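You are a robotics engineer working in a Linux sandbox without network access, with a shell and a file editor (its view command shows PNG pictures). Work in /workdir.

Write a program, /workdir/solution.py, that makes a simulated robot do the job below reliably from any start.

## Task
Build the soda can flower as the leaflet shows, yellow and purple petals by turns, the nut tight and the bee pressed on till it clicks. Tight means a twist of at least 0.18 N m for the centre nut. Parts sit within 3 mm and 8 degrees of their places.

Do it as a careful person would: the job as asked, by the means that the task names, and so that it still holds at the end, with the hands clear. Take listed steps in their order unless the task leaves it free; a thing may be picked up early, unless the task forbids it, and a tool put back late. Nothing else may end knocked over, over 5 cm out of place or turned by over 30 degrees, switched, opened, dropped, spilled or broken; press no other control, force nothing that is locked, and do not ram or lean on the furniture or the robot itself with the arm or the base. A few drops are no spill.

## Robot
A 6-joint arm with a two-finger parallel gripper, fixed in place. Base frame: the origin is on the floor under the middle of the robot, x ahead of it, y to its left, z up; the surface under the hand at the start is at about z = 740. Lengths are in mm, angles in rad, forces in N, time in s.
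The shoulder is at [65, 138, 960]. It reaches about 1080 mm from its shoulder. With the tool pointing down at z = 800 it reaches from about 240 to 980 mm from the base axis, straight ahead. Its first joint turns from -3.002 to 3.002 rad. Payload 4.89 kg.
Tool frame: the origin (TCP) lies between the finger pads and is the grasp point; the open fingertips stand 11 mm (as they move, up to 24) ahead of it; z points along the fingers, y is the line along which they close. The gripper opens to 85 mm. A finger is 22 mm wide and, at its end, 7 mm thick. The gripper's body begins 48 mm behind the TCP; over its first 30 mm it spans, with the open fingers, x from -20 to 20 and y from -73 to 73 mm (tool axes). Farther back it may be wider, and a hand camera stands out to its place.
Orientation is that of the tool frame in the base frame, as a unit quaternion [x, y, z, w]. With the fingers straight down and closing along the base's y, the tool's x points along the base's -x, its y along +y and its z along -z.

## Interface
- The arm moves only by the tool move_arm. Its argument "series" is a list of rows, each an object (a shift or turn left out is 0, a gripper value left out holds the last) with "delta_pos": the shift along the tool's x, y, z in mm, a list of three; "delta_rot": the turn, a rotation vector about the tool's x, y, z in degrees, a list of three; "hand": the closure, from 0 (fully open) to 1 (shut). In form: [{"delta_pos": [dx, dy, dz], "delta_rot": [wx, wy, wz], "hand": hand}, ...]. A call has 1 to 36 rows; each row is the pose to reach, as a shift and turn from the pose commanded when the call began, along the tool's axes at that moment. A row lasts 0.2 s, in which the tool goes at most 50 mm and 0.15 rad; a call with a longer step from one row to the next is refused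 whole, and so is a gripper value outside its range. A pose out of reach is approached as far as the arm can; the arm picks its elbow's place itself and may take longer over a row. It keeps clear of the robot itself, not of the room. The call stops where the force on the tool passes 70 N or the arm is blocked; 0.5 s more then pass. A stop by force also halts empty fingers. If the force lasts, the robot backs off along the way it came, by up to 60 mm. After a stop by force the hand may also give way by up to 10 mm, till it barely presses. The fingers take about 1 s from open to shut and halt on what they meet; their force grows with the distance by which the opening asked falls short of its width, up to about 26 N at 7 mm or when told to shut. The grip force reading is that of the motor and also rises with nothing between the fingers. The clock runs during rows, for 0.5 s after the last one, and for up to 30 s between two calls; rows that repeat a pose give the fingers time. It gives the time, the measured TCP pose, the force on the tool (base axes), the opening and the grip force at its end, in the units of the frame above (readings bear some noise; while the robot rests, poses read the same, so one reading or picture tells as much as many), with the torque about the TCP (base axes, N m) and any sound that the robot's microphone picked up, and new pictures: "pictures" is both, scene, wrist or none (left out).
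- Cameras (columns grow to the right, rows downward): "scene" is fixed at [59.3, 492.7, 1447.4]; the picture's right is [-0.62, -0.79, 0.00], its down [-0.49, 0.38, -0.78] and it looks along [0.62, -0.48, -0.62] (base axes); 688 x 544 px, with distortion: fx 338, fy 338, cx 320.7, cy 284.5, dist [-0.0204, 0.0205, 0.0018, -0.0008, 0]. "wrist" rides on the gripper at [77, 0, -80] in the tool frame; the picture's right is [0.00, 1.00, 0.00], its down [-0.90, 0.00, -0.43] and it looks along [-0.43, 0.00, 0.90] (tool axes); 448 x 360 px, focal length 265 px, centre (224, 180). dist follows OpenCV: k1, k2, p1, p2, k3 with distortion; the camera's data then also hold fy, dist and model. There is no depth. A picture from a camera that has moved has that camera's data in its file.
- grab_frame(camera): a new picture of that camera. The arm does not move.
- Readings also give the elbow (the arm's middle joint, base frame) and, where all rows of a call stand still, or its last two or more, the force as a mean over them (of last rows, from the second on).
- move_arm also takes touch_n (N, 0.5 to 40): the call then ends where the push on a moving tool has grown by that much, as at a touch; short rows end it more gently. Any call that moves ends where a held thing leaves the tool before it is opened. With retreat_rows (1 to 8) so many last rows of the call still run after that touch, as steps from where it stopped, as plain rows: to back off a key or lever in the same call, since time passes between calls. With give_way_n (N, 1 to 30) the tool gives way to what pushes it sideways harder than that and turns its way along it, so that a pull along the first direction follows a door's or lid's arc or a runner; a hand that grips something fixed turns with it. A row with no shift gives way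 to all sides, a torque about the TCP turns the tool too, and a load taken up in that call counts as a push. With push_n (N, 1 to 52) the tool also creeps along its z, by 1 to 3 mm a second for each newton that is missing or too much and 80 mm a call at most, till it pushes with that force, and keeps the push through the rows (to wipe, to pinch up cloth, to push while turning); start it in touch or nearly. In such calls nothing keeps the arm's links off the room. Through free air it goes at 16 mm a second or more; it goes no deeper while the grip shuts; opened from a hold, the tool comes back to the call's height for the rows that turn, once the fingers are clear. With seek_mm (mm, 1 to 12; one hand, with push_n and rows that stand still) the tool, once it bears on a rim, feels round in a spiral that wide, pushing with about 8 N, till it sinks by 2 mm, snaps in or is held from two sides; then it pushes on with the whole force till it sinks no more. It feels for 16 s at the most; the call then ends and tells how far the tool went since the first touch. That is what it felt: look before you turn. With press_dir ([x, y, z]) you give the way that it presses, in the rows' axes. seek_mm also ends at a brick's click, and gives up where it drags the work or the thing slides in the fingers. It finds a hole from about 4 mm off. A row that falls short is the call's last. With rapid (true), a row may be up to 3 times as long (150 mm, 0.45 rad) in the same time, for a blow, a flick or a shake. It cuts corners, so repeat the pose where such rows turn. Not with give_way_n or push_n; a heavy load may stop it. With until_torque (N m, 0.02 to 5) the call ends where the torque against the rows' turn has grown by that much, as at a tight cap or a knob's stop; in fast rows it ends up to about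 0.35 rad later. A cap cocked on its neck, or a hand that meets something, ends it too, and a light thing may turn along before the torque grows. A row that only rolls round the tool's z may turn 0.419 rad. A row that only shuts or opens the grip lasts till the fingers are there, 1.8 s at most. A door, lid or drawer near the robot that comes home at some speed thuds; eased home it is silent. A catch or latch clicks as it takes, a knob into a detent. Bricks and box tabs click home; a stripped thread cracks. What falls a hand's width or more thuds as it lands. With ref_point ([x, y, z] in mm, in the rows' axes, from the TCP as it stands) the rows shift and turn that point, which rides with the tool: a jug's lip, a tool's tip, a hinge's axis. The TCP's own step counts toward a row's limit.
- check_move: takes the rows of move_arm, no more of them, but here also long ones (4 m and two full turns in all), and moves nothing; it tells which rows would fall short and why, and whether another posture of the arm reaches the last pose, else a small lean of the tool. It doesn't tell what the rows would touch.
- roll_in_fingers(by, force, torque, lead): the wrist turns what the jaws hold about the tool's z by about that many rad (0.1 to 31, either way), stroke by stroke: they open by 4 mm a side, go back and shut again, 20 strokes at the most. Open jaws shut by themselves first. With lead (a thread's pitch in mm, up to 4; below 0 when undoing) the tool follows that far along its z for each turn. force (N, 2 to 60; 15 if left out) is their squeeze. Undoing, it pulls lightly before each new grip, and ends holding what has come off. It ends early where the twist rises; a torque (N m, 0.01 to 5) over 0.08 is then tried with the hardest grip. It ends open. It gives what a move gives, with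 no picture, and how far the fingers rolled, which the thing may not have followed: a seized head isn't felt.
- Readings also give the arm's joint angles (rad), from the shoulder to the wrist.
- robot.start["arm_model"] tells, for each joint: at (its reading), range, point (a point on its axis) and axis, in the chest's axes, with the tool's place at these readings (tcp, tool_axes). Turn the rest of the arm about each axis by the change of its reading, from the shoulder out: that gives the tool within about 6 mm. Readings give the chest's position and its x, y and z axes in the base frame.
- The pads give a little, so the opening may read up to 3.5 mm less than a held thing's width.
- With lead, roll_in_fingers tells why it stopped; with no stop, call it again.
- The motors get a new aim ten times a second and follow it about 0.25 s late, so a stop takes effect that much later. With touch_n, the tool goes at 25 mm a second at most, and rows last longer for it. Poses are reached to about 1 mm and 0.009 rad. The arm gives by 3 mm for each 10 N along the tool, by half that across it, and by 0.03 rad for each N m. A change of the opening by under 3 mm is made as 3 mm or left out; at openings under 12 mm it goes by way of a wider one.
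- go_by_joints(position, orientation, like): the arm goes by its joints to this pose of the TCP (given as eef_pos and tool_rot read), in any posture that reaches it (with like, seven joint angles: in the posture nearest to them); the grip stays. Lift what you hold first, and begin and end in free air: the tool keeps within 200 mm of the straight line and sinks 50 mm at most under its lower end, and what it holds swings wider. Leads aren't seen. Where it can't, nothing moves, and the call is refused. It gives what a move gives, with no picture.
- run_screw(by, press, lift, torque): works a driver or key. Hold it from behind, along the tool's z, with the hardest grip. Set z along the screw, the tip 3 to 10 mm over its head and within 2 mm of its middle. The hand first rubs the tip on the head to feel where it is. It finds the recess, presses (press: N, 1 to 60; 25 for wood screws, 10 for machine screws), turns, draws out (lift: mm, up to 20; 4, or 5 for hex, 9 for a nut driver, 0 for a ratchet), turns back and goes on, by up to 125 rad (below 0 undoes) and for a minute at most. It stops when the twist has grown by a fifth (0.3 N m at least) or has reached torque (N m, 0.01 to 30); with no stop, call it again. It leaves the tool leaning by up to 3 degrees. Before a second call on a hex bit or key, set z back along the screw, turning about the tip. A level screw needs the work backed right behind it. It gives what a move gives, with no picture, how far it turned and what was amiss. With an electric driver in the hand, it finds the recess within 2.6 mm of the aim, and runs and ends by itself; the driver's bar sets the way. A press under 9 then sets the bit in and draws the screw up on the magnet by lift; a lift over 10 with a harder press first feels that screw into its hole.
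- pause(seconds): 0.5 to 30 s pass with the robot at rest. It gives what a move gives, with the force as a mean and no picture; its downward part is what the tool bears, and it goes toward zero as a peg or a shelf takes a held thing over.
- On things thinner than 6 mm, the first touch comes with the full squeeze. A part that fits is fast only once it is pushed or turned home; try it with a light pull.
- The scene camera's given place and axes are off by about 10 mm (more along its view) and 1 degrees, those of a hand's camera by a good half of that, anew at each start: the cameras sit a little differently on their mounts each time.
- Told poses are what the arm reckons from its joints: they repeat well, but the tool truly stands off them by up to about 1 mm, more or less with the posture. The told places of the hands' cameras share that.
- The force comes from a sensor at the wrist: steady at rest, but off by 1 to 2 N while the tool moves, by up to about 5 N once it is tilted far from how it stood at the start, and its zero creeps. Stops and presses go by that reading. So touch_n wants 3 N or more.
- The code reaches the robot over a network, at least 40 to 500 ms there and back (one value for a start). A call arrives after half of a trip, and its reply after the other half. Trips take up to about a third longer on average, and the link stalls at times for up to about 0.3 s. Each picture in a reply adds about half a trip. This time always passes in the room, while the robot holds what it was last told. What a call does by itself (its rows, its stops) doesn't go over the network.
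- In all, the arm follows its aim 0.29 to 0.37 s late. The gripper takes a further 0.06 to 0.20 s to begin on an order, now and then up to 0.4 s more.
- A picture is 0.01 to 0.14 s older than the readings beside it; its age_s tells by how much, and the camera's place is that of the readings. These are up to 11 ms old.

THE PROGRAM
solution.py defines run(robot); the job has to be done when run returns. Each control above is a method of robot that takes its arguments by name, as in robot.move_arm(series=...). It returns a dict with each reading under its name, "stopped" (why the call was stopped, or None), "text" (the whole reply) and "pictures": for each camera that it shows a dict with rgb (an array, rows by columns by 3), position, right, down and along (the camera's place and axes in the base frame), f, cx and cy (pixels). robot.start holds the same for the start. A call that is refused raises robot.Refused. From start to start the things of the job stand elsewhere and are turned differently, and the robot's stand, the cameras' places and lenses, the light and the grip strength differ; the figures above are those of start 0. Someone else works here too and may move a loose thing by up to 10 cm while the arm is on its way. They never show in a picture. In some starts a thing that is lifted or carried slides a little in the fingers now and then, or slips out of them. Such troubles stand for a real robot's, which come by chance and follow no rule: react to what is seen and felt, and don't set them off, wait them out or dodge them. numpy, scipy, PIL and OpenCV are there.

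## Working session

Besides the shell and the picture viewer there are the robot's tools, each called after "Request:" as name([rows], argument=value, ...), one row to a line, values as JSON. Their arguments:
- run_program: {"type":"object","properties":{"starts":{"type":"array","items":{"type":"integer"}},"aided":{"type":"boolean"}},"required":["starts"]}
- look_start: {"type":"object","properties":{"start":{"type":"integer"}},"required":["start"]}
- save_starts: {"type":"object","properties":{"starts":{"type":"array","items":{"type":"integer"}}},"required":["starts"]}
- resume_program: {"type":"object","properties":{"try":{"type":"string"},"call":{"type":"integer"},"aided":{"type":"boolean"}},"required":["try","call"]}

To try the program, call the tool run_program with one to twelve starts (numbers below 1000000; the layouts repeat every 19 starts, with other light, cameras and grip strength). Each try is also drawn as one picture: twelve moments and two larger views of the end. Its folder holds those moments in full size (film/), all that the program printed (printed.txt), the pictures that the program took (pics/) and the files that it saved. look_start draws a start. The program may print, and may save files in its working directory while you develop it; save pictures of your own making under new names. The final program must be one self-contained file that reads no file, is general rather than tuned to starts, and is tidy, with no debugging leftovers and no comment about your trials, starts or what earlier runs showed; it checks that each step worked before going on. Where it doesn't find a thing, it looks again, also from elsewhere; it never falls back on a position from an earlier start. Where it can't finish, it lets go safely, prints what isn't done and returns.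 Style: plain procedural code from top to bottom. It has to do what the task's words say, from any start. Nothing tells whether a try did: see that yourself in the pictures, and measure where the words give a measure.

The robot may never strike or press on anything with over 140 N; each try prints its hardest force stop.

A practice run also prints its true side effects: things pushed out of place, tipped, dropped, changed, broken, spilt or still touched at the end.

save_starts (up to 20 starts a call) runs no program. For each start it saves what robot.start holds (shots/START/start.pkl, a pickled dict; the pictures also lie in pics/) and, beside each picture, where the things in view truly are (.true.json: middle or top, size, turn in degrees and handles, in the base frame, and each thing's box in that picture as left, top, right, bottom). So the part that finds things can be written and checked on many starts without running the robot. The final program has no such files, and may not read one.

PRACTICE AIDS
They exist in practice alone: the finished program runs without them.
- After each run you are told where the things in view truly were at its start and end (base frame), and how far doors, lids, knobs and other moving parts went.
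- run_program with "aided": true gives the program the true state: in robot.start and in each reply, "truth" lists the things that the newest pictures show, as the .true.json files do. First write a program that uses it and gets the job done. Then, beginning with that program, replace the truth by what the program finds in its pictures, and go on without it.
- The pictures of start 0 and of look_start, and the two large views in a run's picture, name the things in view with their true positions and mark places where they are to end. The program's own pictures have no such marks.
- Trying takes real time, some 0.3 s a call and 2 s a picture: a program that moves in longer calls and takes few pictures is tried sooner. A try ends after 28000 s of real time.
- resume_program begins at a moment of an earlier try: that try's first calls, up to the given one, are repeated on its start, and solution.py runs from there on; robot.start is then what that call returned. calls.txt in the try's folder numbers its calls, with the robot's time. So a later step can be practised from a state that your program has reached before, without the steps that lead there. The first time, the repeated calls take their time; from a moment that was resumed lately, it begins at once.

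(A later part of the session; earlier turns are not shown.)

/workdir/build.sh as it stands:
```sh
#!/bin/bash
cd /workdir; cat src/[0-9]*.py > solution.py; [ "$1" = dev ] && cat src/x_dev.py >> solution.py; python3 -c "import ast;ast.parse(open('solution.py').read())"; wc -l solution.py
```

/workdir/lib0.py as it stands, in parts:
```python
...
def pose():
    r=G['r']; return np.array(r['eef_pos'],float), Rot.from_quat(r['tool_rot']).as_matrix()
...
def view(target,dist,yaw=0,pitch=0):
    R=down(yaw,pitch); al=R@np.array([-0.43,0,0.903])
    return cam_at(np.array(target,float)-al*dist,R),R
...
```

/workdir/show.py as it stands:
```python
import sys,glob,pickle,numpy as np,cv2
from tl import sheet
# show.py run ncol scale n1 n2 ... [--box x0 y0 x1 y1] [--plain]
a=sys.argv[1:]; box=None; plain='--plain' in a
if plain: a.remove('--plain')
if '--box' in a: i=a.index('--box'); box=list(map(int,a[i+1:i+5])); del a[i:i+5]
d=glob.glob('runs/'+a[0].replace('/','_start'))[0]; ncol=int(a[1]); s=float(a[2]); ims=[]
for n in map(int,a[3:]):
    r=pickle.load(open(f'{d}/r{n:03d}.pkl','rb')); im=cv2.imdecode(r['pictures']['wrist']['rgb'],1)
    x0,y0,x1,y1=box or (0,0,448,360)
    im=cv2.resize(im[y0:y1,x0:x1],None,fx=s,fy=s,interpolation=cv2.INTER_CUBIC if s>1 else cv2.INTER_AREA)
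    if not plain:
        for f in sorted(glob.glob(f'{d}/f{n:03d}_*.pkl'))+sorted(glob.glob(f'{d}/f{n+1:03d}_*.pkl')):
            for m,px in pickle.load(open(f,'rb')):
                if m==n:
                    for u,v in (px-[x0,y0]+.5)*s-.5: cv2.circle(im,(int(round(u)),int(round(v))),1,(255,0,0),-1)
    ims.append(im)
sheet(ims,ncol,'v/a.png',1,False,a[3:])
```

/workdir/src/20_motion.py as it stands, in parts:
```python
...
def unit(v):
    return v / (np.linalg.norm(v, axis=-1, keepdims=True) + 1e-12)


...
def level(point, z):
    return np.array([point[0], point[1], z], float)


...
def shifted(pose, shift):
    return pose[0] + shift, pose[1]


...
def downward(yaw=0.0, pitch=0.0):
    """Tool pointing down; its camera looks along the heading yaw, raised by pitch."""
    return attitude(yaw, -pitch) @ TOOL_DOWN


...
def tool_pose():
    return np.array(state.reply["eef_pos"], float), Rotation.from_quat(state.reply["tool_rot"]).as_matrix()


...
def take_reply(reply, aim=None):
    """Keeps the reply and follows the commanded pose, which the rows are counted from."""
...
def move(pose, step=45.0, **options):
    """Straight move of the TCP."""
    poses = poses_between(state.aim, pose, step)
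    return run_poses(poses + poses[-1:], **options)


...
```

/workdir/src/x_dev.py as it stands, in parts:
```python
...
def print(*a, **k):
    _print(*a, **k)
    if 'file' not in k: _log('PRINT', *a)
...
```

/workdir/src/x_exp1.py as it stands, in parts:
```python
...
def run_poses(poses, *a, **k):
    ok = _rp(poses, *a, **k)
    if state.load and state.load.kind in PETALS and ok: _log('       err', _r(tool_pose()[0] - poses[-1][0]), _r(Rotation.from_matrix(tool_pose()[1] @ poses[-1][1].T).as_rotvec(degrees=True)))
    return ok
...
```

View /workdir/v/a.png

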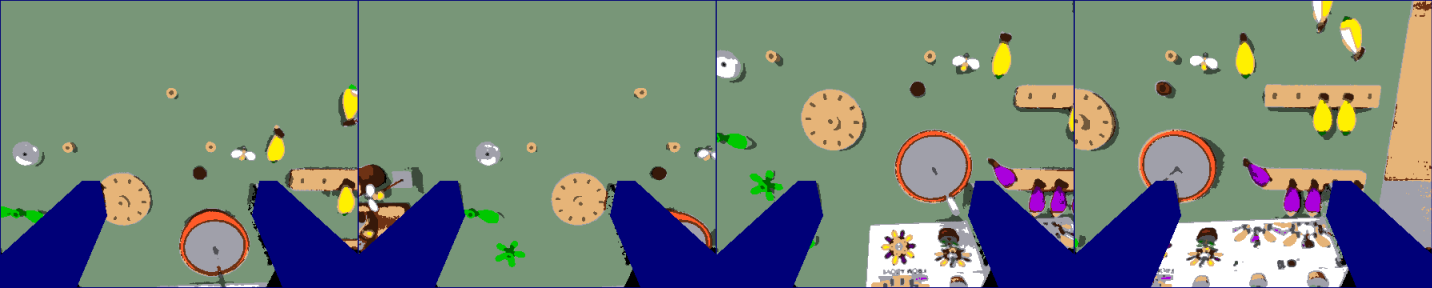

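```bash
cd /workdir && grep -n -B22 "did not go onto" runs/018_start4/log.txt | head -60 | cut -c1-170; grep -n -B24 "did not go onto" runs/019_start27/log.txt | head -30 | cut -c1-170;  grep -n -B20 "did not go onto" runs/018_start8/log.txt | head -24 | cut -c1-170
```

```text
88- thread
89-    #55 140s move  (694.5 -144.3 985.0) (-7 0 0) F (-0.1 -0.2 0.1) g 17.9 PIC 
90-  held before (0.3 0.0 28.8)(179.8 -0.2 0.0)
91-   fit9 share 0.62 (693.8 -144.1 956.1)(173.2 -0.3 -0.2) moved (-0.4 0.1 -0.1) (0.0 0.2 0.0)
92-  held after  (0.7 0.0 28.9)(179.8 -0.3 0.0)
93-   fit10 share 0.71 (692.9 -143.6 739.9)(0.0 0.0 0.0) moved (-0.2 0.3 -0.1) (0.0 0.0 0.0)
94-  track True (692.9 -143.6 740.0) truth stem sta (693.0 -144.0 837.0) yaw 83.0 tilt 0
95-    #56 142s move  (694.5 -144.7 967.2) (-7 0 0) F (0.4 0.2 -0.2) g 17.9  
96-    #57 144s move T (693.9 -144.3 960.9) (-7 0 0) F (0.2 0.1 -0.6) g 17.9  stopped in row 4: the force on the tool changed by as much as was asked; the commanded pose 
97-    #58 145s move  (693.6 -143.7 967.0) (-7 -1 -0) F (0.1 -0.4 -0.8) g 17.9  
98-    #59 147s move  (691.5 -143.2 967.1) (-7 -1 -0) F (1.0 0.2 -0.8) g 17.9  
99-    #60 148s move T (692.0 -143.3 959.8) (-7 -1 -0) F (1.0 -0.2 -0.7) g 17.9  stopped in row 4: the force on the tool changed by as much as was asked; the commanded po
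100-    #61 150s move  (691.1 -143.7 967.7) (-7 -0 -0) F (0.4 0.0 -0.6) g 17.9  
101-    #62 151s move  (695.3 -143.8 967.6) (-7 -0 -0) F (-0.2 0.2 -0.4) g 17.9  
102-    #63 153s move T (695.2 -143.6 961.3) (-7 -0 -0) F (-0.5 0.2 0.7) g 17.9  stopped in row 4: the force on the tool changed by as much as was asked; the commanded po
103-    #64 154s move  (695.5 -144.7 966.6) (-7 -1 0) F (-0.1 0.2 -0.9) g 17.9  
104-    #65 156s move  (690.2 -143.3 967.6) (-6 -1 0) F (0.9 0.1 -0.2) g 17.9  
105-    #66 157s move T (690.3 -143.7 961.8) (-6 -1 0) F (1.0 -0.2 0.4) g 17.9  stopped in row 3: the force on the tool changed by as much as was asked; the commanded pos
106-    #67 159s move  (690.2 -143.4 967.6) (-7 -0 0) F (0.2 0.4 -0.3) g 17.9  
107-    #68 160s move  (696.7 -143.7 967.2) (-7 -0 -0) F (0.1 0.0 -0.3) g 17.9  
108-    #69 162s move T (696.6 -143.7 962.0) (-7 -0 -0) F (0.3 0.4 0.6) g 17.9  stopped in row 4: the force on the tool changed by as much as was asked; the commanded pos
109-    #70 163s move  (696.7 -144.5 966.6) (-7 -0 0) F (1.2 0.2 -0.8) g 17.9  
110:PRINT Setback: the leaves did not go onto the stem
--
243- thread
244-    #153 368s move  (693.4 -143.8 983.5) (-7 0 -0) F (0.1 0.2 -0.4) g 17.9 PIC 
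245-  held before (0.4 0.0 28.8)(179.9 0.1 0.0)
246-   fit25 share 0.24 (693.6 -143.9 954.8)(172.9 -0.4 0.2) moved (0.8 -0.1 0.1) (0.0 0.2 -0.0)
247-  held after  (0.4 0.0 28.8)(179.9 0.1 0.0)
248-   fit26 share 0.54 (692.4 -142.6 740.0)(0.0 0.0 -0.0) moved (0.3 0.9 -0.0) (-0.0 0.0 0.0)
249-  track True (692.4 -142.6 740.0) truth stem sta (693.0 -144.0 837.0) yaw 83.0 tilt 0
250-    #154 370s move  (692.9 -143.3 965.8) (-7 0 -0) F (0.2 0.1 0.0) g 17.9  
251-    #155 372s move T (692.9 -143.5 962.5) (-7 0 -0) F (0.3 -0.3 1.1) g 17.9  stopped in row 3: the force on the tool changed by as much as was asked; the commanded po
252-    #156 373s move  (693.3 -142.4 966.7) (-6 -0 0) F (0.8 -0.3 -0.7) g 17.9  
253-    #157 374s move  (691.3 -143.0 966.8) (-6 -0 0) F (0.4 0.4 -0.6) g 17.9  
254-    #158 376s move T (691.7 -143.2 962.7) (-6 -0 0) F (0.4 0.5 0.3) g 17.9  stopped in row 4: the force on the tool changed by as much as was asked; the commanded pos
255-    #159 378s move  (691.2 -142.1 966.4) (-7 0 -0) F (0.2 0.7 -0.5) g 17.9  
256-    #160 379s move  (694.3 -142.0 966.4) (-7 -0 0) F (0.1 -0.2 -0.5) g 17.9  
257-    #161 380s move T (694.2 -141.8 962.3) (-7 0 -0) F (0.3 0.4 0.0) g 17.9  stopped in row 3: the force on the tool changed by as much as was asked; the commanded pos
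258-    #162 382s move  (695.5 -142.6 967.0) (-7 0 -0) F (0.3 1.0 -0.8) g 17.9  
259-    #163 383s move  (689.6 -142.4 966.6) (-7 0 -0) F (0.9 0.8 -0.3) g 17.9  
260-    #164 385s move T (689.6 -142.4 962.2) (-7 0 -0) F (0.9 0.4 0.7) g 17.9  stopped in row 3: the force on the tool changed by as much as was asked; the commanded pos
261-    #165 386s move  (689.3 -142.3 966.8) (-7 0 -0) F (0.1 0.6 -1.2) g 17.9  
262-    #166 388s move  (696.8 -143.3 967.2) (-7 0 -0) F (0.1 0.6 -0.7) g 17.9  
263-    #167 389s move T (697.0 -143.2 961.0) (-7 0 -0) F (0.4 -1.3 -0.7) g 17.9  stopped in row 4: the force on the tool changed by as much as was asked; the commanded p
264-    #168 391s move  (696.4 -143.4 966.9) (-7 0 0) F (0.0 0.1 -1.1) g 17.9  
265:PRINT Setback: the leaves did not go onto the stem
141-    #76 165s move  (376.9 -300.6 785.3) (-60 -0 0) F (0.1 -0.3 -0.6) g 16.1  
142-    #77 166s move  (377.0 -300.6 815.1) (-60 -0 0) F (0.0 0.2 -1.3) g 16.1  
143- thread
144-    #78 170s move  (658.4 -151.8 984.7) (-21 -0 0) F (-0.4 -0.6 -0.3) g 16.1 PIC 
145-  held before (-0.0 0.0 28.9)(59.8 0.5 0.1)
146-   fit19 share 0.81 (659.4 -152.1 955.9)(39.0 0.3 0.4) moved (0.8 -0.4 0.1) (0.2 0.4 0.0)
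147-  held after  (-0.9 -0.0 28.8)(59.8 0.7 0.5)
148-   fit20 share 0.66 (657.1 -150.8 740.0)(-0.0 0.0 0.0) moved (0.1 -0.2 -0.0) (0.0 0.0 -0.0)
149-  track True (657.1 -150.8 740.0) truth stem sta (657.0 -150.0 837.0) yaw 91.0 tilt 0
150-    #79 171s move  (656.6 -151.6 966.9) (-21 -1 0) F (0.0 -0.1 0.0) g 16.1  
151-    #80 172s move T (656.7 -151.1 961.0) (-21 -1 0) F (-0.2 0.6 -0.9) g 16.1  stopped in row 3: the force on the tool changed by as much as was asked; the commanded p
152-    #81 174s move  (655.0 -150.8 967.4) (-20 -1 0) F (0.1 -0.4 -0.6) g 16.1  
153-    #82 175s move  (654.6 -149.9 966.4) (-20 -1 0) F (0.0 -0.5 -0.3) g 16.1  
154-    #83 176s move T (653.9 -150.4 962.0) (-20 -1 0) F (-0.1 -0.9 0.0) g 16.1  stopped in row 3: the force on the tool changed by as much as was asked; the commanded p
155-    #84 177s move  (654.4 -149.1 966.4) (-21 -0 -0) F (0.0 -0.3 -0.6) g 16.1  
156-    #85 178s move  (657.9 -150.9 966.7) (-21 -1 0) F (-0.2 0.1 -0.3) g 16.1  
157-    #86 180s move T (657.5 -150.9 961.7) (-21 -1 0) F (-0.4 -0.1 -0.1) g 15.5  stopped in row 3: the force on the tool changed by as much as was asked; the commanded 
158-    #87 181s move  (657.4 -150.8 967.2) (-20 -1 0) F (-0.4 0.0 -0.4) g 15.5  
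159-    #88 182s move  (653.0 -149.4 967.0) (-20 -0 0) F (0.6 -0.3 -0.6) g 15.5  
160-    #89 183s move T (652.8 -149.7 962.8) (-20 -0 0) F (0.4 -0.1 -0.2) g 15.5  stopped in row 3: the force on the tool changed by as much as was asked; the commanded p
161-    #90 184s move  (652.2 -148.9 967.3) (-20 -1 0) F (0.0 -0.4 -0.7) g 15.5  
162-    #91 185s move  (659.3 -151.5 967.3) (-21 -1 0) F (-0.4 0.0 -0.8) g 15.5  
163-    #92 187s move T (659.1 -151.7 961.8) (-21 -1 0) F (-0.1 -0.5 0.0) g 15.5  stopped in row 3: the force on the tool changed by as much as was asked; the commanded p
164-    #93 188s move  (659.3 -151.6 967.3) (-20 -1 0) F (-0.2 0.1 -0.5) g 15.5  
165:PRINT Setback: the spacer did not go onto the stem
731-  held before (0.1 0.0 33.2)(0.4 -0.1 -0.1)
732-   fit114 share 0.55 (655.5 -149.9 955.2)(-48.7 0.1 -0.1) moved (0.2 -0.2 0.0) (0.3 0.2 -1.0)
733-  held after  (-0.2 0.0 33.2)(-0.6 0.3 -0.1)
734-   fit115 share 0.78 (655.5 -149.9 880.1)(24.3 -0.0 -0.0) moved (-0.1 0.3 0.0) (-0.0 -0.0 -0.0)
735-  track True (655.5 -149.9 740.0) truth slotted  (656.0 -151.0 893.0) yaw -86.0 tilt 0
736-    #368 1027s move  (655.1 -149.5 970.5) (-47 -0 -0) F (-0.6 -1.2 -0.2) g 47.5  
737-    #369 1029s move T (655.6 -149.4 965.4) (-47 -0 -0) F (-0.4 -1.0 -1.1) g 47.5  stopped in row 4: the force on the tool changed by as much as was asked; the command
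738-    #370 1030s move  (654.9 -148.8 971.1) (-47 -0 -0) F (-0.5 -1.0 -1.0) g 47.5  
739-    #371 1032s move  (654.1 -148.3 971.0) (-47 -0 -0) F (-0.5 -1.2 -1.0) g 47.5  
740-    #372 1033s move T (653.6 -148.3 966.9) (-47 -0 -0) F (-0.4 -0.8 0.2) g 47.5  stopped in row 4: the force on the tool changed by as much as was asked; the commande
741-    #373 1034s move  (653.7 -147.9 970.4) (-48 -1 1) F (-0.6 -0.6 -0.4) g 47.5  
742-    #374 1036s move  (656.0 -151.3 971.8) (-48 -1 1) F (-0.7 -0.7 -0.5) g 47.5  
743-    #375 1037s move T (656.1 -150.9 965.0) (-47 -0 0) F (-0.9 -0.6 -1.0) g 47.5  stopped in row 4: the force on the tool changed by as much as was asked; the commande
744-    #376 1039s move  (656.9 -151.7 971.4) (-47 -1 -0) F (-0.5 -0.7 -0.7) g 47.5  
745-    #377 1040s move  (653.0 -147.1 971.4) (-47 -1 -0) F (-0.3 -1.2 0.0) g 47.5  
746-    #378 1042s move T (653.0 -147.1 966.8) (-47 -1 -0) F (-0.5 -1.1 0.2) g 47.5  stopped in row 4: the force on the tool changed by as much as was asked; the commande
747-    #379 1043s move  (653.0 -147.4 970.9) (-47 0 0) F (-0.4 -1.2 -0.6) g 47.5  
748-    #380 1044s move  (657.3 -151.8 971.0) (-47 -0 0) F (-0.1 -0.9 -0.2) g 47.5  
749-    #381 1046s move T (657.3 -151.7 966.0) (-47 -0 0) F (-0.3 -1.1 -0.9) g 47.5  stopped in row 4: the force on the tool changed by as much as was asked; the commande
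750-    #382 1047s move  (658.1 -152.1 971.5) (-47 -1 -0) F (-0.4 -0.9 -1.2) g 47.5  
751:PRINT Setback: the bee did not go onto the stem
```

```bash
cd /workdir && python3 show.py 018/4 2 3.5 55 153 --box 130 110 320 260; cp v/a.png v/b.png; python3 show.py 019/27 2 3.5 78 --box 130 110 320 260; cp v/a.png v/c.png; python3 show.py 018/8 2 3.5 367 --box 130 110 320 260; python3 -c "
import cv2,numpy as np
a,b,c=[cv2.imread('v/%s.png'%k) for k in 'abc']; w=b.shape[1]//2
cv2.imwrite('v/a.png',np.vstack([b,np.hstack([c[:,:w],a[:,:w]])]))"
```

```text
(no output)
```

View /workdir/v/a.png

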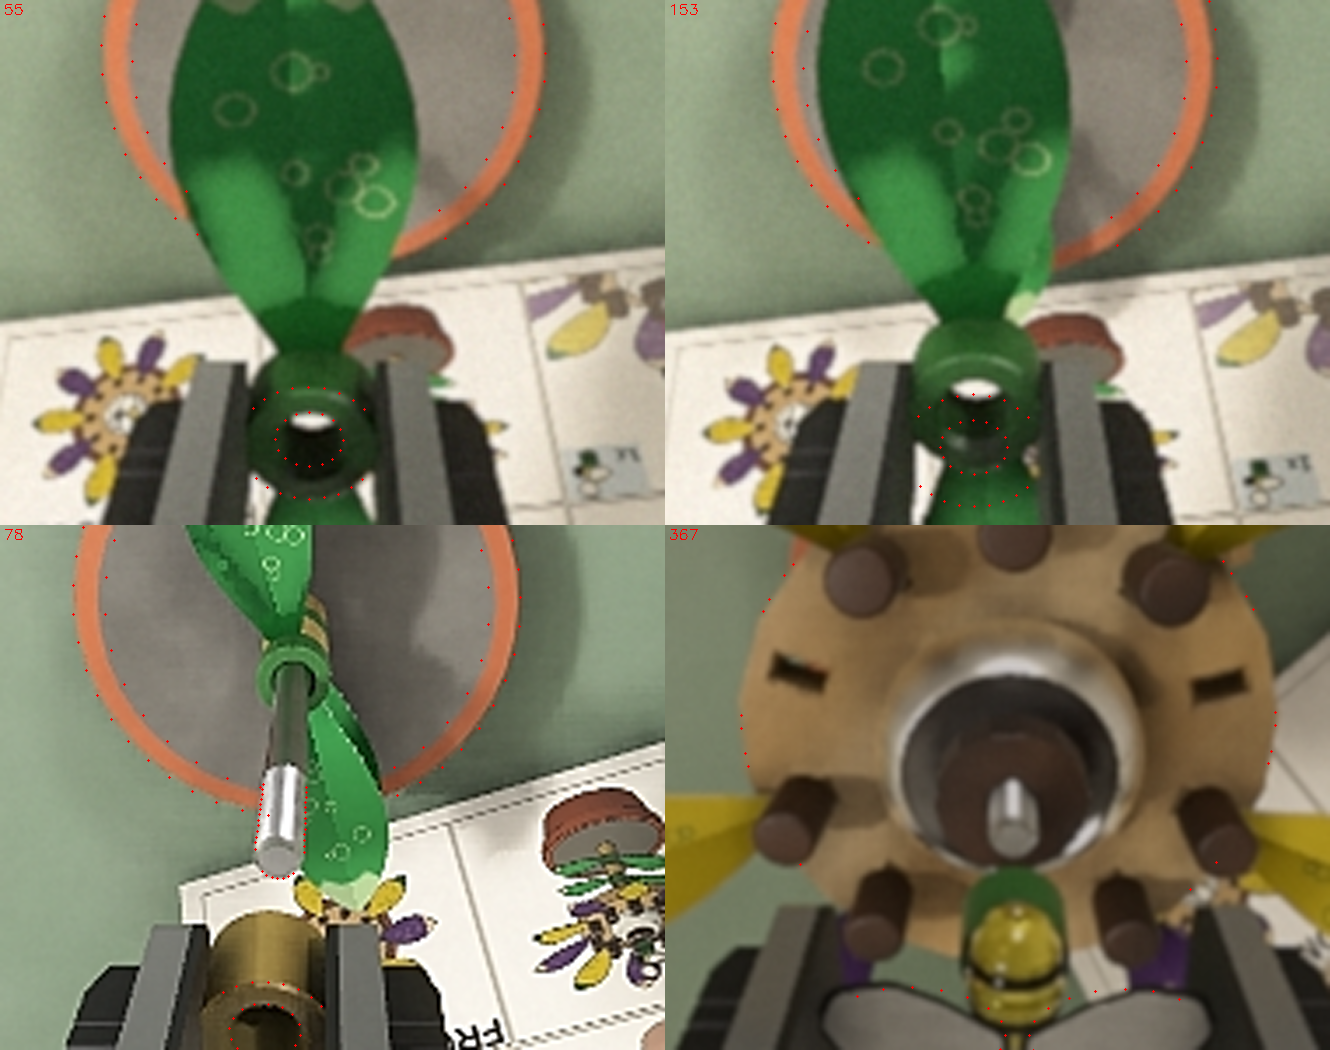

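```bash
cd /workdir && sed -n '/^def run(robot):/,$p' solution.py | tail -32; cut -c1-110 runs/020_start8/log.txt | awk 'NR<=62'
```

```text
def run(robot):
    f=open('log.txt','w')
    S={'p':np.array(robot.start['eef_pos'],float),'R':Rot.from_quat(robot.start['tool_rot']).as_matrix()}
    def go(ps,tag,**k):
        rows=[{'delta_pos':(S['R'].T@(np.array(p)-S['p'])).tolist()} for p in ps]
        r=robot.move_arm(series=rows,**k); S['p']=np.array(ps[-1],float)
        e=np.array(r['eef_pos'])-S['p']; w=Rot.from_matrix(Rot.from_quat(r['tool_rot']).as_matrix()@S['R'].T).as_rotvec(degrees=True)
        print(tag,np.round(S['p']-B,1),'e',np.round(e,1),np.round(w,2),r['joint angles'] if 'joint angles' in r else '',r['stopped'] or '',file=f)
    def line(q,step):
        n=int(np.ceil(np.linalg.norm(q-S['p'])/step)); return [S['p']+(q-S['p'])*i/n for i in range(1,n+1)]
    B=np.array([600,-100,1040.]); Z=np.array([0,0,1.]); X=np.array([1.,0,0]); Y=np.array([0,1.,0])
    go(line(B,40),'to')
    for i in range(3): go([B],'hold')
    for i in range(1,9): go([B+0.25*i*X],'x.25')
    for i in range(1,9): go([B+2*X+0.25*i*Y],'y.25')
    for step,k in ((12,{}),(2,{}),(2,{'touch_n':4}),(0.5,{})):
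        for j in range(4):
            go(line(B+12*Z,12),'up'); go(line(B,step),'down%s%s'%(step,'T'*len(k)),**k)
    for i in range(1,11): go([B-2*i*Z],'z2')
    for i in range(1,9): go([B-20*Z-i*Z]*3,'z1x3')
    print([k for k in robot.start])
to [0. 0. 0.] e [0.5 0.2 0.1] [-0.    0.11 -0.  ] [-0.428, 0.127, 0.0, 1.698, 1.826, 1.573, -0.429] 
hold [0. 0. 0.] e [ 0.2 -0.2  0.2] [0. 0. 0.] [-0.429, 0.127, 0.0, 1.7, 1.826, 1.573, -0.431] 
hold [0. 0. 0.] e [ 0.3 -0.2  0.2] [0. 0. 0.] [-0.429, 0.127, 0.0, 1.7, 1.826, 1.573, -0.431] 
hold [0. 0. 0.] e [ 0.3 -0.2  0.2] [0. 0. 0.] [-0.429, 0.127, 0.0, 1.7, 1.826, 1.573, -0.431] 
x.25 [0.2 0.  0. ] e [ 0.  -0.2  0.2] [0. 0. 0.] [-0.429, 0.127, 0.0, 1.7, 1.826, 1.573, -0.431] 
x.25 [0.5 0.  0. ] e [-0.3 -0.2  0.2] [0. 0. 0.] [-0.429, 0.127, 0.0, 1.7, 1.826, 1.573, -0.431] 
x.25 [0.8 0.  0. ] e [-0.5 -0.2  0.2] [0. 0. 0.] [-0.429, 0.127, 0.0, 1.7, 1.826, 1.573, -0.431] 
x.25 [1. 0. 0.] e [-0.7 -0.2  0.2] [0. 0. 0.] [-0.429, 0.127, 0.0, 1.7, 1.826, 1.573, -0.431] 
x.25 [1.2 0.  0. ] e [-1.  -0.2  0.2] [0. 0. 0.] [-0.429, 0.127, 0.0, 1.7, 1.826, 1.573, -0.431] 
x.25 [1.5 0.  0. ] e [0.1 0.  0.4] [0. 0. 0.] [-0.428, 0.129, 0.0, 1.696, 1.826, 1.573, -0.429] 
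x.25 [1.8 0.  0. ] e [-0.   0.   0.4] [0. 0. 0.] [-0.428, 0.129, 0.0, 1.696, 1.826, 1.573, -0.429] 
x.25 [2. 0. 0.] e [-0.3  0.   0.4] [0. 0. 0.] [-0.428, 0.129, 0.0, 1.696, 1.826, 1.573, -0.429] 
y.25 [2.  0.2 0. ] e [-0.3 -0.2  0.4] [0. 0. 0.] [-0.428, 0.129, 0.0, 1.696, 1.826, 1.573, -0.429] 
y.25 [2.  0.5 0. ] e [-0.3 -0.5  0.4] [0. 0. 0.] [-0.428, 0.129, 0.0, 1.696, 1.826, 1.573, -0.429] 
y.25 [2.  0.8 0. ] e [-0.3 -0.8  0.4] [0. 0. 0.] [-0.428, 0.129, 0.0, 1.696, 1.826, 1.573, -0.429] 
y.25 [2. 1. 0.] e [-0.3 -1.   0.4] [0. 0. 0.] [-0.428, 0.129, 0.0, 1.696, 1.826, 1.573, -0.429] 
y.25 [2.  1.2 0. ] e [-0.3  0.2  0.4] [0. 0. 0.] [-0.426, 0.129, 0.0, 1.696, 1.826, 1.573, -0.428] 
y.25 [2.  1.5 0. ] e [-0.2 -0.3  0.3] [0. 0. 0.] [-0.426, 0.129, 0.0, 1.696, 1.826, 1.573, -0.428] 
y.25 [2.  1.8 0. ] e [-0.3 -0.5  0.4] [0. 0. 0.] [-0.426, 0.129, 0.0, 1.696, 1.826, 1.573, -0.428] 
y.25 [2. 2. 0.] e [-0.3 -0.8  0.4] [0. 0. 0.] [-0.426, 0.129, 0.0, 1.696, 1.826, 1.573, -0.428] 
up [ 0.  0. 12.] e [-0.3 -0.8 -0.1] [0. 0. 0.] [-0.431, 0.119, 0.0, 1.679, 1.798, 1.571, -0.433] 
down12 [0. 0. 0.] e [-0.9 -0.4  0. ] [ 0.11  0.   -0.  ] [-0.431, 0.124, 0.0, 1.703, 1.827, 1.573, -0.433] 
up [ 0.  0. 12.] e [-1.1 -0.4  0. ] [0. 0. 0.] [-0.431, 0.117, 0.0, 1.681, 1.798, 1.573, -0.433] 
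down12 [0. 0. 0.] e [-0.9 -0.4  0.1] [ 0.11  0.11 -0.  ] [-0.431, 0.124, 0.0, 1.703, 1.827, 1.573, -0.433] 
up [ 0.  0. 12.] e [-1.  -0.3  0.5] [0. 0. 0.] [-0.431, 0.117, 0.0, 1.681, 1.798, 1.573, -0.433] 
down12 [0. 0. 0.] e [-0.7 -0.4 -0.2] [ 0.11  0.11 -0.  ] [-0.431, 0.126, 0.0, 1.703, 1.827, 1.573, -0.433] 
up [ 0.  0. 12.] e [-1.2 -0.2  0.3] [0. 0. 0.] [-0.431, 0.117, 0.0, 1.679, 1.798, 1.573, -0.433] 
down12 [0. 0. 0.] e [-0.7 -0.4 -0.3] [ 0.11  0.   -0.  ] [-0.431, 0.126, 0.0, 1.703, 1.829, 1.573, -0.433] 
up [ 0.  0. 12.] e [-1.  -0.4  0.2] [0. 0. 0.] [-0.431, 0.117, 0.0, 1.679, 1.798, 1.573, -0.433] 
down2 [0. 0. 0.] e [-0.3 -0.7 -0.2] [0. 0. 0.] [-0.431, 0.126, 0.0, 1.702, 1.827, 1.573, -0.433] 
up [ 0.  0. 12.] e [-0.4 -0.6  0.4] [0. 0. 0.] [-0.431, 0.119, 0.0, 1.677, 1.796, 1.573, -0.433] 
down2 [0. 0. 0.] e [-0.3 -0.7  0.4] [0. 0. 0.] [-0.431, 0.126, 0.0, 1.702, 1.826, 1.573, -0.433] 
up [ 0.  0. 12.] e [-0.3 -0.7  0.1] [0. 0. 0.] [-0.431, 0.119, 0.0, 1.679, 1.798, 1.573, -0.433] 
down2 [0. 0. 0.] e [-0.5 -0.6 -0.4] [0. 0. 0.] [-0.431, 0.126, 0.0, 1.702, 1.827, 1.573, -0.433] 
up [ 0.  0. 12.] e [-0.4 -0.5  0.2] [0. 0. 0.] [-0.431, 0.119, 0.0, 1.677, 1.796, 1.573, -0.433] 
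down2 [0. 0. 0.] e [-0.1 -0.5 -0.2] [0. 0. 0.] [-0.431, 0.126, 0.0, 1.702, 1.827, 1.573, -0.433] 
up [ 0.  0. 12.] e [-0.7 -0.4  0.2] [0. 0. 0.] [-0.429, 0.119, 0.0, 1.679, 1.798, 1.573, -0.433] 
down2T [0. 0. 0.] e [-0.2 -0.5 -0.1] [0. 0. 0.] [-0.429, 0.126, 0.0, 1.702, 1.827, 1.573, -0.433] 
up [ 0.  0. 12.] e [-0.3 -0.3  0.4] [0. 0. 0.] [-0.429, 0.119, 0.0, 1.677, 1.796, 1.573, -0.433] 
down2T [0. 0. 0.] e [-0.3 -0.4 -0.2] [0. 0. 0.] [-0.429, 0.126, 0.0, 1.702, 1.827, 1.573, -0.433] 
up [ 0.  0. 12.] e [-0.7 -0.4  0.4] [0. 0. 0.] [-0.429, 0.119, 0.0, 1.677, 1.796, 1.573, -0.433] 
down2T [0. 0. 0.] e [-0.3 -0.5 -0.4] [0. 0. 0.] [-0.429, 0.126, 0.0, 1.703, 1.829, 1.573, -0.433] 
up [ 0.  0. 12.] e [-0.4 -0.2  0. ] [0. 0. 0.] [-0.429, 0.119, 0.0, 1.679, 1.798, 1.573, -0.433] 
down2T [0. 0. 0.] e [-0.4 -0.5  0.2] [0. 0. 0.] [-0.429, 0.126, 0.0, 1.702, 1.827, 1.573, -0.433] 
up [ 0.  0. 12.] e [-0.6 -0.2 -0.2] [0. 0. 0.] [-0.429, 0.119, 0.0, 1.679, 1.798, 1.573, -0.433] 
down0.5 [0. 0. 0.] e [-0.1  0.  -0.2] [0. 0. 0.] [-0.429, 0.126, 0.0, 1.702, 1.827, 1.573, -0.431] 
up [ 0.  0. 12.] e [-0.6 -0.1  0.6] [0. 0. 0.] [-0.429, 0.119, 0.0, 1.677, 1.796, 1.573, -0.431] 
down0.5 [0. 0. 0.] e [-0.2 -0.1 -0.4] [0. 0. 0.] [-0.429, 0.126, 0.0, 1.702, 1.829, 1.573, -0.431] 
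up [ 0.  0. 12.] e [-0.4  0.   0.2] [0. 0. 0.] [-0.429, 0.119, 0.0, 1.677, 1.798, 1.573, -0.431] 
down0.5 [0. 0. 0.] e [-0.3  0.1  0.2] [0. 0. 0.] [-0.429, 0.126, 0.0, 1.702, 1.827, 1.573, -0.431] 
up [ 0.  0. 12.] e [-0.9 -0.7  0.2] [0. 0. 0.] [-0.431, 0.117, 0.0, 1.679, 1.798, 1.573, -0.433] 
down0.5 [0. 0. 0.] e [-0.6 -0.4 -0.3] [0. 0. 0.] [-0.431, 0.126, 0.0, 1.703, 1.829, 1.573, -0.433] 
z2 [ 0.  0. -2.] e [-0.5 -0.7  0. ] [0. 0. 0.] [-0.431, 0.126, 0.0, 1.707, 1.833, 1.573, -0.433] 
z2 [ 0.  0. -4.] e [-0.7 -0.6 -0.1] [0. 0. 0.] [-0.431, 0.127, 0.0, 1.71, 1.838, 1.573, -0.433] 
z2 [ 0.  0. -6.] e [-0.5 -0.4 -0.2] [ 0.11  0.   -0.  ] [-0.431, 0.129, 0.0, 1.714, 1.843, 1.573, -0.433] 
z2 [ 0.  0. -8.] e [-0.5 -0.2 -0.3] [ 0.11  0.   -0.  ] [-0.431, 0.131, 0.0, 1.719, 1.848, 1.573, -0.433] 
z2 [  0.   0. -10.] e [-0.7 -0.5 -0.3] [0. 0. 0.] [-0.431, 0.131, 0.0, 1.723, 1.854, 1.573, -0.433] 
z2 [  0.   0. -12.] e [-0.8 -0.5  0.2] [0. 0. 0.] [-0.431, 0.133, 0.0, 1.726, 1.859, 1.573, -0.433] 
z2 [  0.   0. -14.] e [-0.6 -0.3 -0.2] [0. 0. 0.] [-0.431, 0.134, 0.0, 1.73, 1.864, 1.573, -0.433] 
z2 [  0.   0. -16.] e [-0.7 -0.4 -0.1] [0. 0. 0.] [-0.431, 0.136, 0.0, 1.733, 1.869, 1.573, -0.433] 
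z2 [  0.   0. -18.] e [-0.7 -0.4 -0.2] [0. 0. 0.] [-0.431, 0.138, 0.0, 1.737, 1.874, 1.573, -0.433] 
z2 [  0.   0. -20.] e [-0.6 -0.4 -0.4] [ 0.11  0.   -0.  ] [-0.431, 0.138, 0.0, 1.742, 1.88, 1.573, -0.433] 
```

```bash
cd /workdir
cat > src/x_exp2.py <<'E'

def run(robot):
    import os
    state.robot, state.shoulder = robot, np.array(robot.start["chest position"]) + [60, 0, 0]
    take_reply(robot.start); S=int(os.getcwd().split('start')[-1]); rnd=np.random.default_rng(1)
    def lead(pose): return pose[0]+42*pose[1][:,2]
    res=[]
    for t in range(14):
        T=(np.array([rnd.uniform(500,820),rnd.uniform(-200,0),1075.]),downward(rnd.uniform(-90,90)))
        move(shifted(T,8*UP)); move(T,step=3); off=np.zeros(3); E=[]
        for k in range(10):
            e=level(lead(tool_pose())-lead(T),0); E.append(np.linalg.norm(e))
            if E[-1]<0.3: break
            if S==0: off-=0.5*e; rows=[shifted(T,off+2.5*UP),shifted(T,off),shifted(T,off)]
            if S==1: rows=[shifted(T,(2+0.4*k)*unit(-e)+1.5*UP),T,T]
            if S==2: rows=[shifted(T,(2+0.4*k)*unit(e)+1.5*UP),T,T]
            if S==3: rows=[shifted(T,-(1.0+0.1*k)*unit(e)),T,T]
            if S==4: off=0.5*off-0.6*e; rows=[shifted(T,off+(2+0.4*k)*unit(e)+2*UP),shifted(T,off+unit(e)+UP),shifted(T,off),shifted(T,off)]
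            if S==5: rows=[shifted(state.aim,-e)]*2
            run_poses(rows)
        run_poses([shifted(state.aim,-1.5*UP),shifted(state.aim,-3*UP),shifted(state.aim,-3*UP)])
        e=lead(tool_pose())-lead(T); res.append((k,E[0],E[-1],np.hypot(*e[:2]),e[2]+3))
    r=np.array(res); print('tries',r[:,0].astype(int),'\nfirst %.2f last %.2f after %.2f max %.2f zsd %.2f'%(r[:,1].mean(),r[:,2].mean(),r[:,3].mean(),r[:,3].max(),r[:,4].std()))
E
./build.sh; cat src/x_exp2.py >> solution.py
```

```text
1336 solution.py
```

Request:
run_program(starts=[0,1,2,3,4,5])

```text
start 0: the program ran to its end; ended at 128 s after 79 calls; force stops 0; side effects: none; picture: runs/021_start0/film.png
truly, at the start (base frame, mm): stem stand middle [643.0, -8.0, 837.0], turned 180.0 degrees; bamboo spacer middle [499.0, -87.0, 748.0], turned 174.0 degrees; collar with leaves middle [671.0, -193.0, 747.0], turned 175.0 degrees; bamboo spacer middle [621.0, -293.0, 748.0], turned -22.0 degrees; collar with leaves middle [786.0, -262.0, 747.0], turned -2.0 degrees; bamboo spacer middle [648.0, -128.0, 748.0], turned -71.0 degrees; five-pointed calyx middle [726.0, -428.0, 748.0], turned -70.0 degrees; slotted hub middle [498.0, -240.0, 753.0], turned -83.0 degrees; can bottom dome middle [488.0, -353.0, 748.0], turned 68.0 degrees; yellow petal middle [484.0, 287.0, 761.0], turned 16.0 degrees; yellow petal middle [495.0, 246.0, 761.0], turned 16.0 degrees; yellow petal middle [506.0, 206.0, 761.0], turned 16.0 degrees; yellow petal middle [518.0, 165.0, 761.0], turned 16.0 degrees; yellow petal middle [529.0, 125.0, 761.0], turned 16.0 degrees; purple petal middle [862.0, 261.0, 743.0], turned -27.0 degrees; purple petal middle [679.0, 247.0, 761.0], turned 0.0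 degrees
truly, at the end (base frame, mm): stem stand middle [643.0, -8.0, 837.0], turned 180.0 degrees; bamboo spacer middle [499.0, -87.0, 748.0], turned 174.0 degrees; collar with leaves middle [671.0, -193.0, 747.0], turned 175.0 degrees; bamboo spacer middle [621.0, -293.0, 748.0], turned -22.0 degrees; collar with leaves middle [786.0, -262.0, 747.0], turned -2.0 degrees; bamboo spacer middle [648.0, -128.0, 748.0], turned -71.0 degrees; five-pointed calyx middle [726.0, -428.0, 748.0], turned -70.0 degrees; slotted hub middle [498.0, -240.0, 753.0], turned -83.0 degrees; can bottom dome middle [488.0, -353.0, 748.0], turned 68.0 degrees; yellow petal middle [484.0, 287.0, 761.0], turned 16.0 degrees; yellow petal middle [495.0, 246.0, 761.0], turned 16.0 degrees; yellow petal middle [506.0, 206.0, 761.0], turned 16.0 degrees; yellow petal middle [518.0, 165.0, 761.0], turned 16.0 degrees; yellow petal middle [529.0, 125.0, 761.0], turned 16.0 degrees; purple petal middle [862.0, 261.0, 743.0], turned -27.0 degrees; purple petal middle [679.0, 247.0, 761.0], turned 0.0 degrees
tries [1 0 6 0 0 0 7 0 0 0 9 2 1 9] 
first 0.35 last 0.20 after 0.24 max 0.57 zsd 0.30

start 1: the program ran to its end; ended at 136 s after 78 calls; force stops 0; side effects: none; picture: runs/021_start1/film.png
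truly, at the start (base frame, mm): stem stand middle [757.0, 24.0, 837.0], turned -44.0 degrees; bamboo spacer middle [787.0, -355.0, 748.0], turned -134.0 degrees; collar with leaves middle [830.0, -212.0, 747.0], turned -102.0 degrees; bamboo spacer middle [627.0, -75.0, 748.0], turned -7.0 degrees; collar with leaves middle [843.0, -377.0, 747.0], turned 82.0 degrees; bamboo spacer middle [520.0, -80.0, 748.0], turned 44.0 degrees; five-pointed calyx middle [992.0, -243.0, 748.0], turned 144.0 degrees; slotted hub middle [682.0, -197.0, 753.0], turned 86.0 degrees; can bottom dome middle [695.0, -339.0, 748.0], turned -79.0 degrees; yellow petal middle [640.0, 404.0, 754.0], turned -154.0 degrees; yellow petal middle [512.0, 327.0, 743.0], turned -158.0 degrees; yellow petal middle [654.0, 305.0, 761.0], turned 0.0 degrees; yellow petal middle [654.0, 263.0, 761.0], turned 0.0 degrees; yellow petal middle [542.0, 172.0, 743.0], turned 158.0 degrees; purple petal middle [812.0, 340.0, 761.0], turned -4.0 degrees; purple petal middle [809.0, 298.0, 761.0], turned -4.0 degrees
truly, at the end (base frame, mm): stem stand middle [757.0, 24.0, 837.0], turned -44.0 degrees; bamboo spacer middle [787.0, -355.0, 748.0], turned -134.0 degrees; collar with leaves middle [830.0, -212.0, 747.0], turned -102.0 degrees; bamboo spacer middle [627.0, -75.0, 748.0], turned -7.0 degrees; collar with leaves middle [843.0, -377.0, 747.0], turned 82.0 degrees; bamboo spacer middle [520.0, -80.0, 748.0], turned 44.0 degrees; five-pointed calyx middle [992.0, -243.0, 748.0], turned 144.0 degrees; slotted hub middle [682.0, -197.0, 753.0], turned 86.0 degrees; can bottom dome middle [695.0, -339.0, 748.0], turned -79.0 degrees; yellow petal middle [640.0, 404.0, 754.0], turned -154.0 degrees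; yellow petal middle [512.0, 327.0, 743.0], turned -158.0 degrees; yellow petal middle [654.0, 305.0, 761.0], turned 0.0 degrees; yellow petal middle [654.0, 263.0, 761.0], turned 0.0 degrees; yellow petal middle [542.0, 172.0, 743.0], turned 158.0 degrees; purple petal middle [812.0, 340.0, 761.0], turned -4.0 degrees; purple petal middle [809.0, 298.0, 761.0], turned -4.0 degrees
tries [1 0 4 7 0 3 4 0 0 0 5 0 2 9] 
first 0.39 last 0.21 after 0.25 max 0.61 zsd 0.40

start 2: the program ran to its end; ended at 103 s after 57 calls; force stops 0; side effects: none; picture: runs/021_start2/film.png
truly, at the start (base frame, mm): stem stand middle [771.0, -178.0, 837.0], turned -82.0 degrees; bamboo spacer middle [863.0, -432.0, 748.0], turned 68.0 degrees; collar with leaves middle [888.0, -79.0, 747.0], turned -99.0 degrees; bamboo spacer middle [838.0, -315.0, 748.0], turned -13.0 degrees; collar with leaves middle [912.0, -382.0, 747.0], turned -82.0 degrees; bamboo spacer middle [773.0, -316.0, 748.0], turned 135.0 degrees; five-pointed calyx middle [858.0, -569.0, 748.0], turned 60.0 degrees; slotted hub middle [746.0, -416.0, 753.0], turned -103.0 degrees; can bottom dome middle [549.0, -221.0, 748.0], turned 59.0 degrees; yellow petal middle [568.0, 217.0, 743.0], turned -178.0 degrees; yellow petal middle [704.0, 147.0, 761.0], turned 0.0 degrees; yellow petal middle [485.0, 71.0, 743.0], turned -166.0 degrees; yellow petal middle [704.0, 63.0, 761.0], turned 0.0 degrees; yellow petal middle [553.0, -103.0, 743.0], turned 179.0 degrees; purple petal middle [812.0, 219.0, 757.0], turned -25.0 degrees; purple petal middle [852.0, 169.0, 761.0], turned -1.0 degrees
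truly, at the end (base frame, mm): stem stand middle [771.0, -178.0, 837.0], turned -82.0 degrees; bamboo spacer middle [863.0, -432.0, 748.0], turned 68.0 degrees; collar with leaves middle [888.0, -79.0, 747.0], turned -99.0 degrees; bamboo spacer middle [838.0, -315.0, 748.0], turned -13.0 degrees; collar with leaves middle [912.0, -382.0, 747.0], turned -82.0 degrees; bamboo spacer middle [773.0, -316.0, 748.0], turned 135.0 degrees; five-pointed calyx middle [858.0, -569.0, 748.0], turned 60.0 degrees; slotted hub middle [746.0, -416.0, 753.0], turned -103.0 degrees; can bottom dome middle [549.0, -221.0, 748.0], turned 59.0 degrees; yellow petal middle [568.0, 217.0, 743.0], turned -178.0 degrees; yellow petal middle [704.0, 147.0, 761.0], turned 0.0 degrees; yellow petal middle [485.0, 71.0, 743.0], turned -166.0 degrees; yellow petal middle [704.0, 63.0, 761.0], turned 0.0 degrees; yellow petal middle [553.0, -103.0, 743.0], turned 179.0 degrees; purple petal middle [812.0, 219.0, 757.0], turned -25.0 degrees; purple petal middle [852.0, 169.0, 761.0], turned -1.0 degrees
tries [1 2 0 0 2 3 4 0 2 1 0 0 0 0] 
first 0.38 last 0.19 after 0.28 max 0.70 zsd 0.34

start 3: the program ran to its end; ended at 122 s after 72 calls; force stops 0; side effects: none; picture: runs/021_start3/film.png
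truly, at the start (base frame, mm): stem stand middle [695.0, -50.0, 837.0], turned -74.0 degrees; bamboo spacer middle [508.0, -329.0, 748.0], turned -118.0 degrees; collar with leaves middle [651.0, -455.0, 747.0], turned 82.0 degrees; bamboo spacer middle [506.0, -58.0, 748.0], turned 46.0 degrees; collar with leaves middle [908.0, -336.0, 747.0], turned 131.0 degrees; bamboo spacer middle [406.0, -132.0, 748.0], turned -35.0 degrees; five-pointed calyx middle [747.0, -381.0, 748.0], turned -133.0 degrees; slotted hub middle [617.0, -233.0, 753.0], turned -58.0 degrees; can bottom dome middle [521.0, -413.0, 748.0], turned 66.0 degrees; yellow petal middle [475.0, 252.0, 743.0], turned -159.0 degrees; yellow petal middle [604.0, 247.0, 761.0], turned 0.0 degrees; yellow petal middle [604.0, 205.0, 761.0], turned 0.0 degrees; yellow petal middle [429.0, 196.0, 743.0], turned 179.0 degrees; yellow petal middle [504.0, 68.0, 743.0], turned 4.0 degrees; purple petal middle [767.0, 284.0, 761.0], turned -1.0 degrees; purple petal middle [766.0, 242.0, 761.0], turned -1.0 degrees
truly, at the end (base frame, mm): stem stand middle [695.0, -50.0, 837.0], turned -74.0 degrees; bamboo spacer middle [508.0, -329.0, 748.0], turned -118.0 degrees; collar with leaves middle [651.0, -455.0, 747.0], turned 82.0 degrees; bamboo spacer middle [506.0, -58.0, 748.0], turned 46.0 degrees; collar with leaves middle [908.0, -336.0, 747.0], turned 131.0 degrees; bamboo spacer middle [406.0, -132.0, 748.0], turned -35.0 degrees; five-pointed calyx middle [747.0, -381.0, 748.0], turned -133.0 degrees; slotted hub middle [617.0, -233.0, 753.0], turned -58.0 degrees; can bottom dome middle [521.0, -413.0, 748.0], turned 66.0 degrees; yellow petal middle [475.0, 252.0, 743.0], turned -159.0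 degrees; yellow petal middle [604.0, 247.0, 761.0], turned 0.0 degrees; yellow petal middle [604.0, 205.0, 761.0], turned 0.0 degrees; yellow petal middle [429.0, 196.0, 743.0], turned 179.0 degrees; yellow petal middle [504.0, 68.0, 743.0], turned 4.0 degrees; purple petal middle [767.0, 284.0, 761.0], turned -1.0 degrees; purple petal middle [766.0, 242.0, 761.0], turned -1.0 degrees
tries [0 0 4 1 8 2 0 1 0 0 1 4 6 3] 
first 0.36 last 0.21 after 0.33 max 0.59 zsd 0.29

start 4: the program ran to its end; ended at 127 s after 66 calls; force stops 0; side effects: none; picture: runs/021_start4/film.png
truly, at the start (base frame, mm): stem stand middle [693.0, -144.0, 837.0], turned 83.0 degrees; bamboo spacer middle [532.0, -134.0, 748.0], turned -162.0 degrees; collar with leaves middle [301.0, -270.0, 747.0], turned 49.0 degrees; bamboo spacer middle [524.0, -38.0, 748.0], turned 160.0 degrees; collar with leaves middle [642.0, -391.0, 747.0], turned 92.0 degrees; bamboo spacer middle [485.0, -20.0, 748.0], turned 130.0 degrees; five-pointed calyx middle [779.0, -450.0, 748.0], turned -16.0 degrees; slotted hub middle [536.0, -324.0, 753.0], turned 83.0 degrees; can bottom dome middle [538.0, -476.0, 748.0], turned -124.0 degrees; yellow petal middle [572.0, 230.0, 761.0], turned -2.0 degrees; yellow petal middle [571.0, 188.0, 761.0], turned -2.0 degrees; yellow petal middle [569.0, 146.0, 761.0], turned -2.0 degrees; yellow petal middle [463.0, 79.0, 743.0], turned -109.0 degrees; yellow petal middle [567.0, 62.0, 761.0], turned -2.0 degrees; purple petal middle [761.0, 248.0, 743.0], turned 4.0 degrees; purple petal middle [679.0, 197.0, 761.0], turned 0.0 degrees
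truly, at the end (base frame, mm): stem stand middle [693.0, -144.0, 837.0], turned 83.0 degrees; bamboo spacer middle [532.0, -134.0, 748.0], turned -162.0 degrees; collar with leaves middle [301.0, -270.0, 747.0], turned 49.0 degrees; bamboo spacer middle [524.0, -38.0, 748.0], turned 160.0 degrees; collar with leaves middle [642.0, -391.0, 747.0], turned 92.0 degrees; bamboo spacer middle [485.0, -20.0, 748.0], turned 130.0 degrees; five-pointed calyx middle [779.0, -450.0, 748.0], turned -16.0 degrees; slotted hub middle [536.0, -324.0, 753.0], turned 83.0 degrees; can bottom dome middle [538.0, -476.0, 748.0], turned -124.0 degrees; yellow petal middle [572.0, 230.0, 761.0], turned -2.0 degrees; yellow petal middle [571.0, 188.0, 761.0], turned -2.0 degrees; yellow petal middle [569.0, 146.0, 761.0], turned -2.0 degrees; yellow petal middle [463.0, 79.0, 743.0], turned -109.0 degrees; yellow petal middle [567.0, 62.0, 761.0], turned -2.0 degrees; purple petal middle [761.0, 248.0, 743.0], turned 4.0 degrees; purple petal middle [679.0, 197.0, 761.0], turned 0.0 degrees
tries [1 2 3 1 3 0 0 5 1 0 3 0 4 1] 
first 0.52 last 0.19 after 0.29 max 0.52 zsd 0.31

start 5: the program ran to its end; ended at 183 s after 136 calls; force stops 0; side effects: none; picture: runs/021_start5/film.png
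truly, at the start (base frame, mm): stem stand middle [746.0, -55.0, 837.0], turned 93.0 degrees; bamboo spacer middle [538.0, -312.0, 748.0], turned 129.0 degrees; collar with leaves middle [432.0, -147.0, 747.0], turned 39.0 degrees; bamboo spacer middle [725.0, -388.0, 748.0], turned -31.0 degrees; collar with leaves middle [784.0, -336.0, 747.0], turned -172.0 degrees; bamboo spacer middle [946.0, -363.0, 748.0], turned 66.0 degrees; five-pointed calyx middle [680.0, -479.0, 748.0], turned 170.0 degrees; slotted hub middle [732.0, -215.0, 753.0], turned -35.0 degrees; can bottom dome middle [569.0, -375.0, 748.0], turned 107.0 degrees; yellow petal middle [483.0, 320.0, 743.0], turned 180.0 degrees; yellow petal middle [388.0, 174.0, 743.0], turned -125.0 degrees; yellow petal middle [604.0, 205.0, 761.0], turned 0.0 degrees; yellow petal middle [604.0, 163.0, 761.0], turned 0.0 degrees; yellow petal middle [538.0, 9.0, 743.0], turned -34.0 degrees; purple petal middle [640.0, 345.0, 736.0], turned 65.0 degrees; purple petal middle [781.0, 276.0, 761.0], turned 0.0 degrees
truly, at the end (base frame, mm): stem stand middle [746.0, -55.0, 837.0], turned 93.0 degrees; bamboo spacer middle [538.0, -312.0, 748.0], turned 129.0 degrees; collar with leaves middle [432.0, -147.0, 747.0], turned 39.0 degrees; bamboo spacer middle [725.0, -388.0, 748.0], turned -31.0 degrees; collar with leaves middle [784.0, -336.0, 747.0], turned -172.0 degrees; bamboo spacer middle [946.0, -363.0, 748.0], turned 66.0 degrees; five-pointed calyx middle [680.0, -479.0, 748.0], turned 170.0 degrees; slotted hub middle [732.0, -215.0, 753.0], turned -35.0 degrees; can bottom dome middle [569.0, -375.0, 748.0], turned 107.0 degrees; yellow petal middle [483.0, 320.0, 743.0], turned 180.0 degrees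; yellow petal middle [388.0, 174.0, 743.0], turned -125.0 degrees; yellow petal middle [604.0, 205.0, 761.0], turned 0.0 degrees; yellow petal middle [604.0, 163.0, 761.0], turned 0.0 degrees; yellow petal middle [538.0, 9.0, 743.0], turned -34.0 degrees; purple petal middle [640.0, 345.0, 736.0], turned 65.0 degrees; purple petal middle [781.0, 276.0, 761.0], turned 0.0 degrees
tries [9 9 2 9 9 9 9 8 1 9 9 0 0 3] 
first 0.51 last 0.46 after 0.51 max 1.01 zsd 0.23
```

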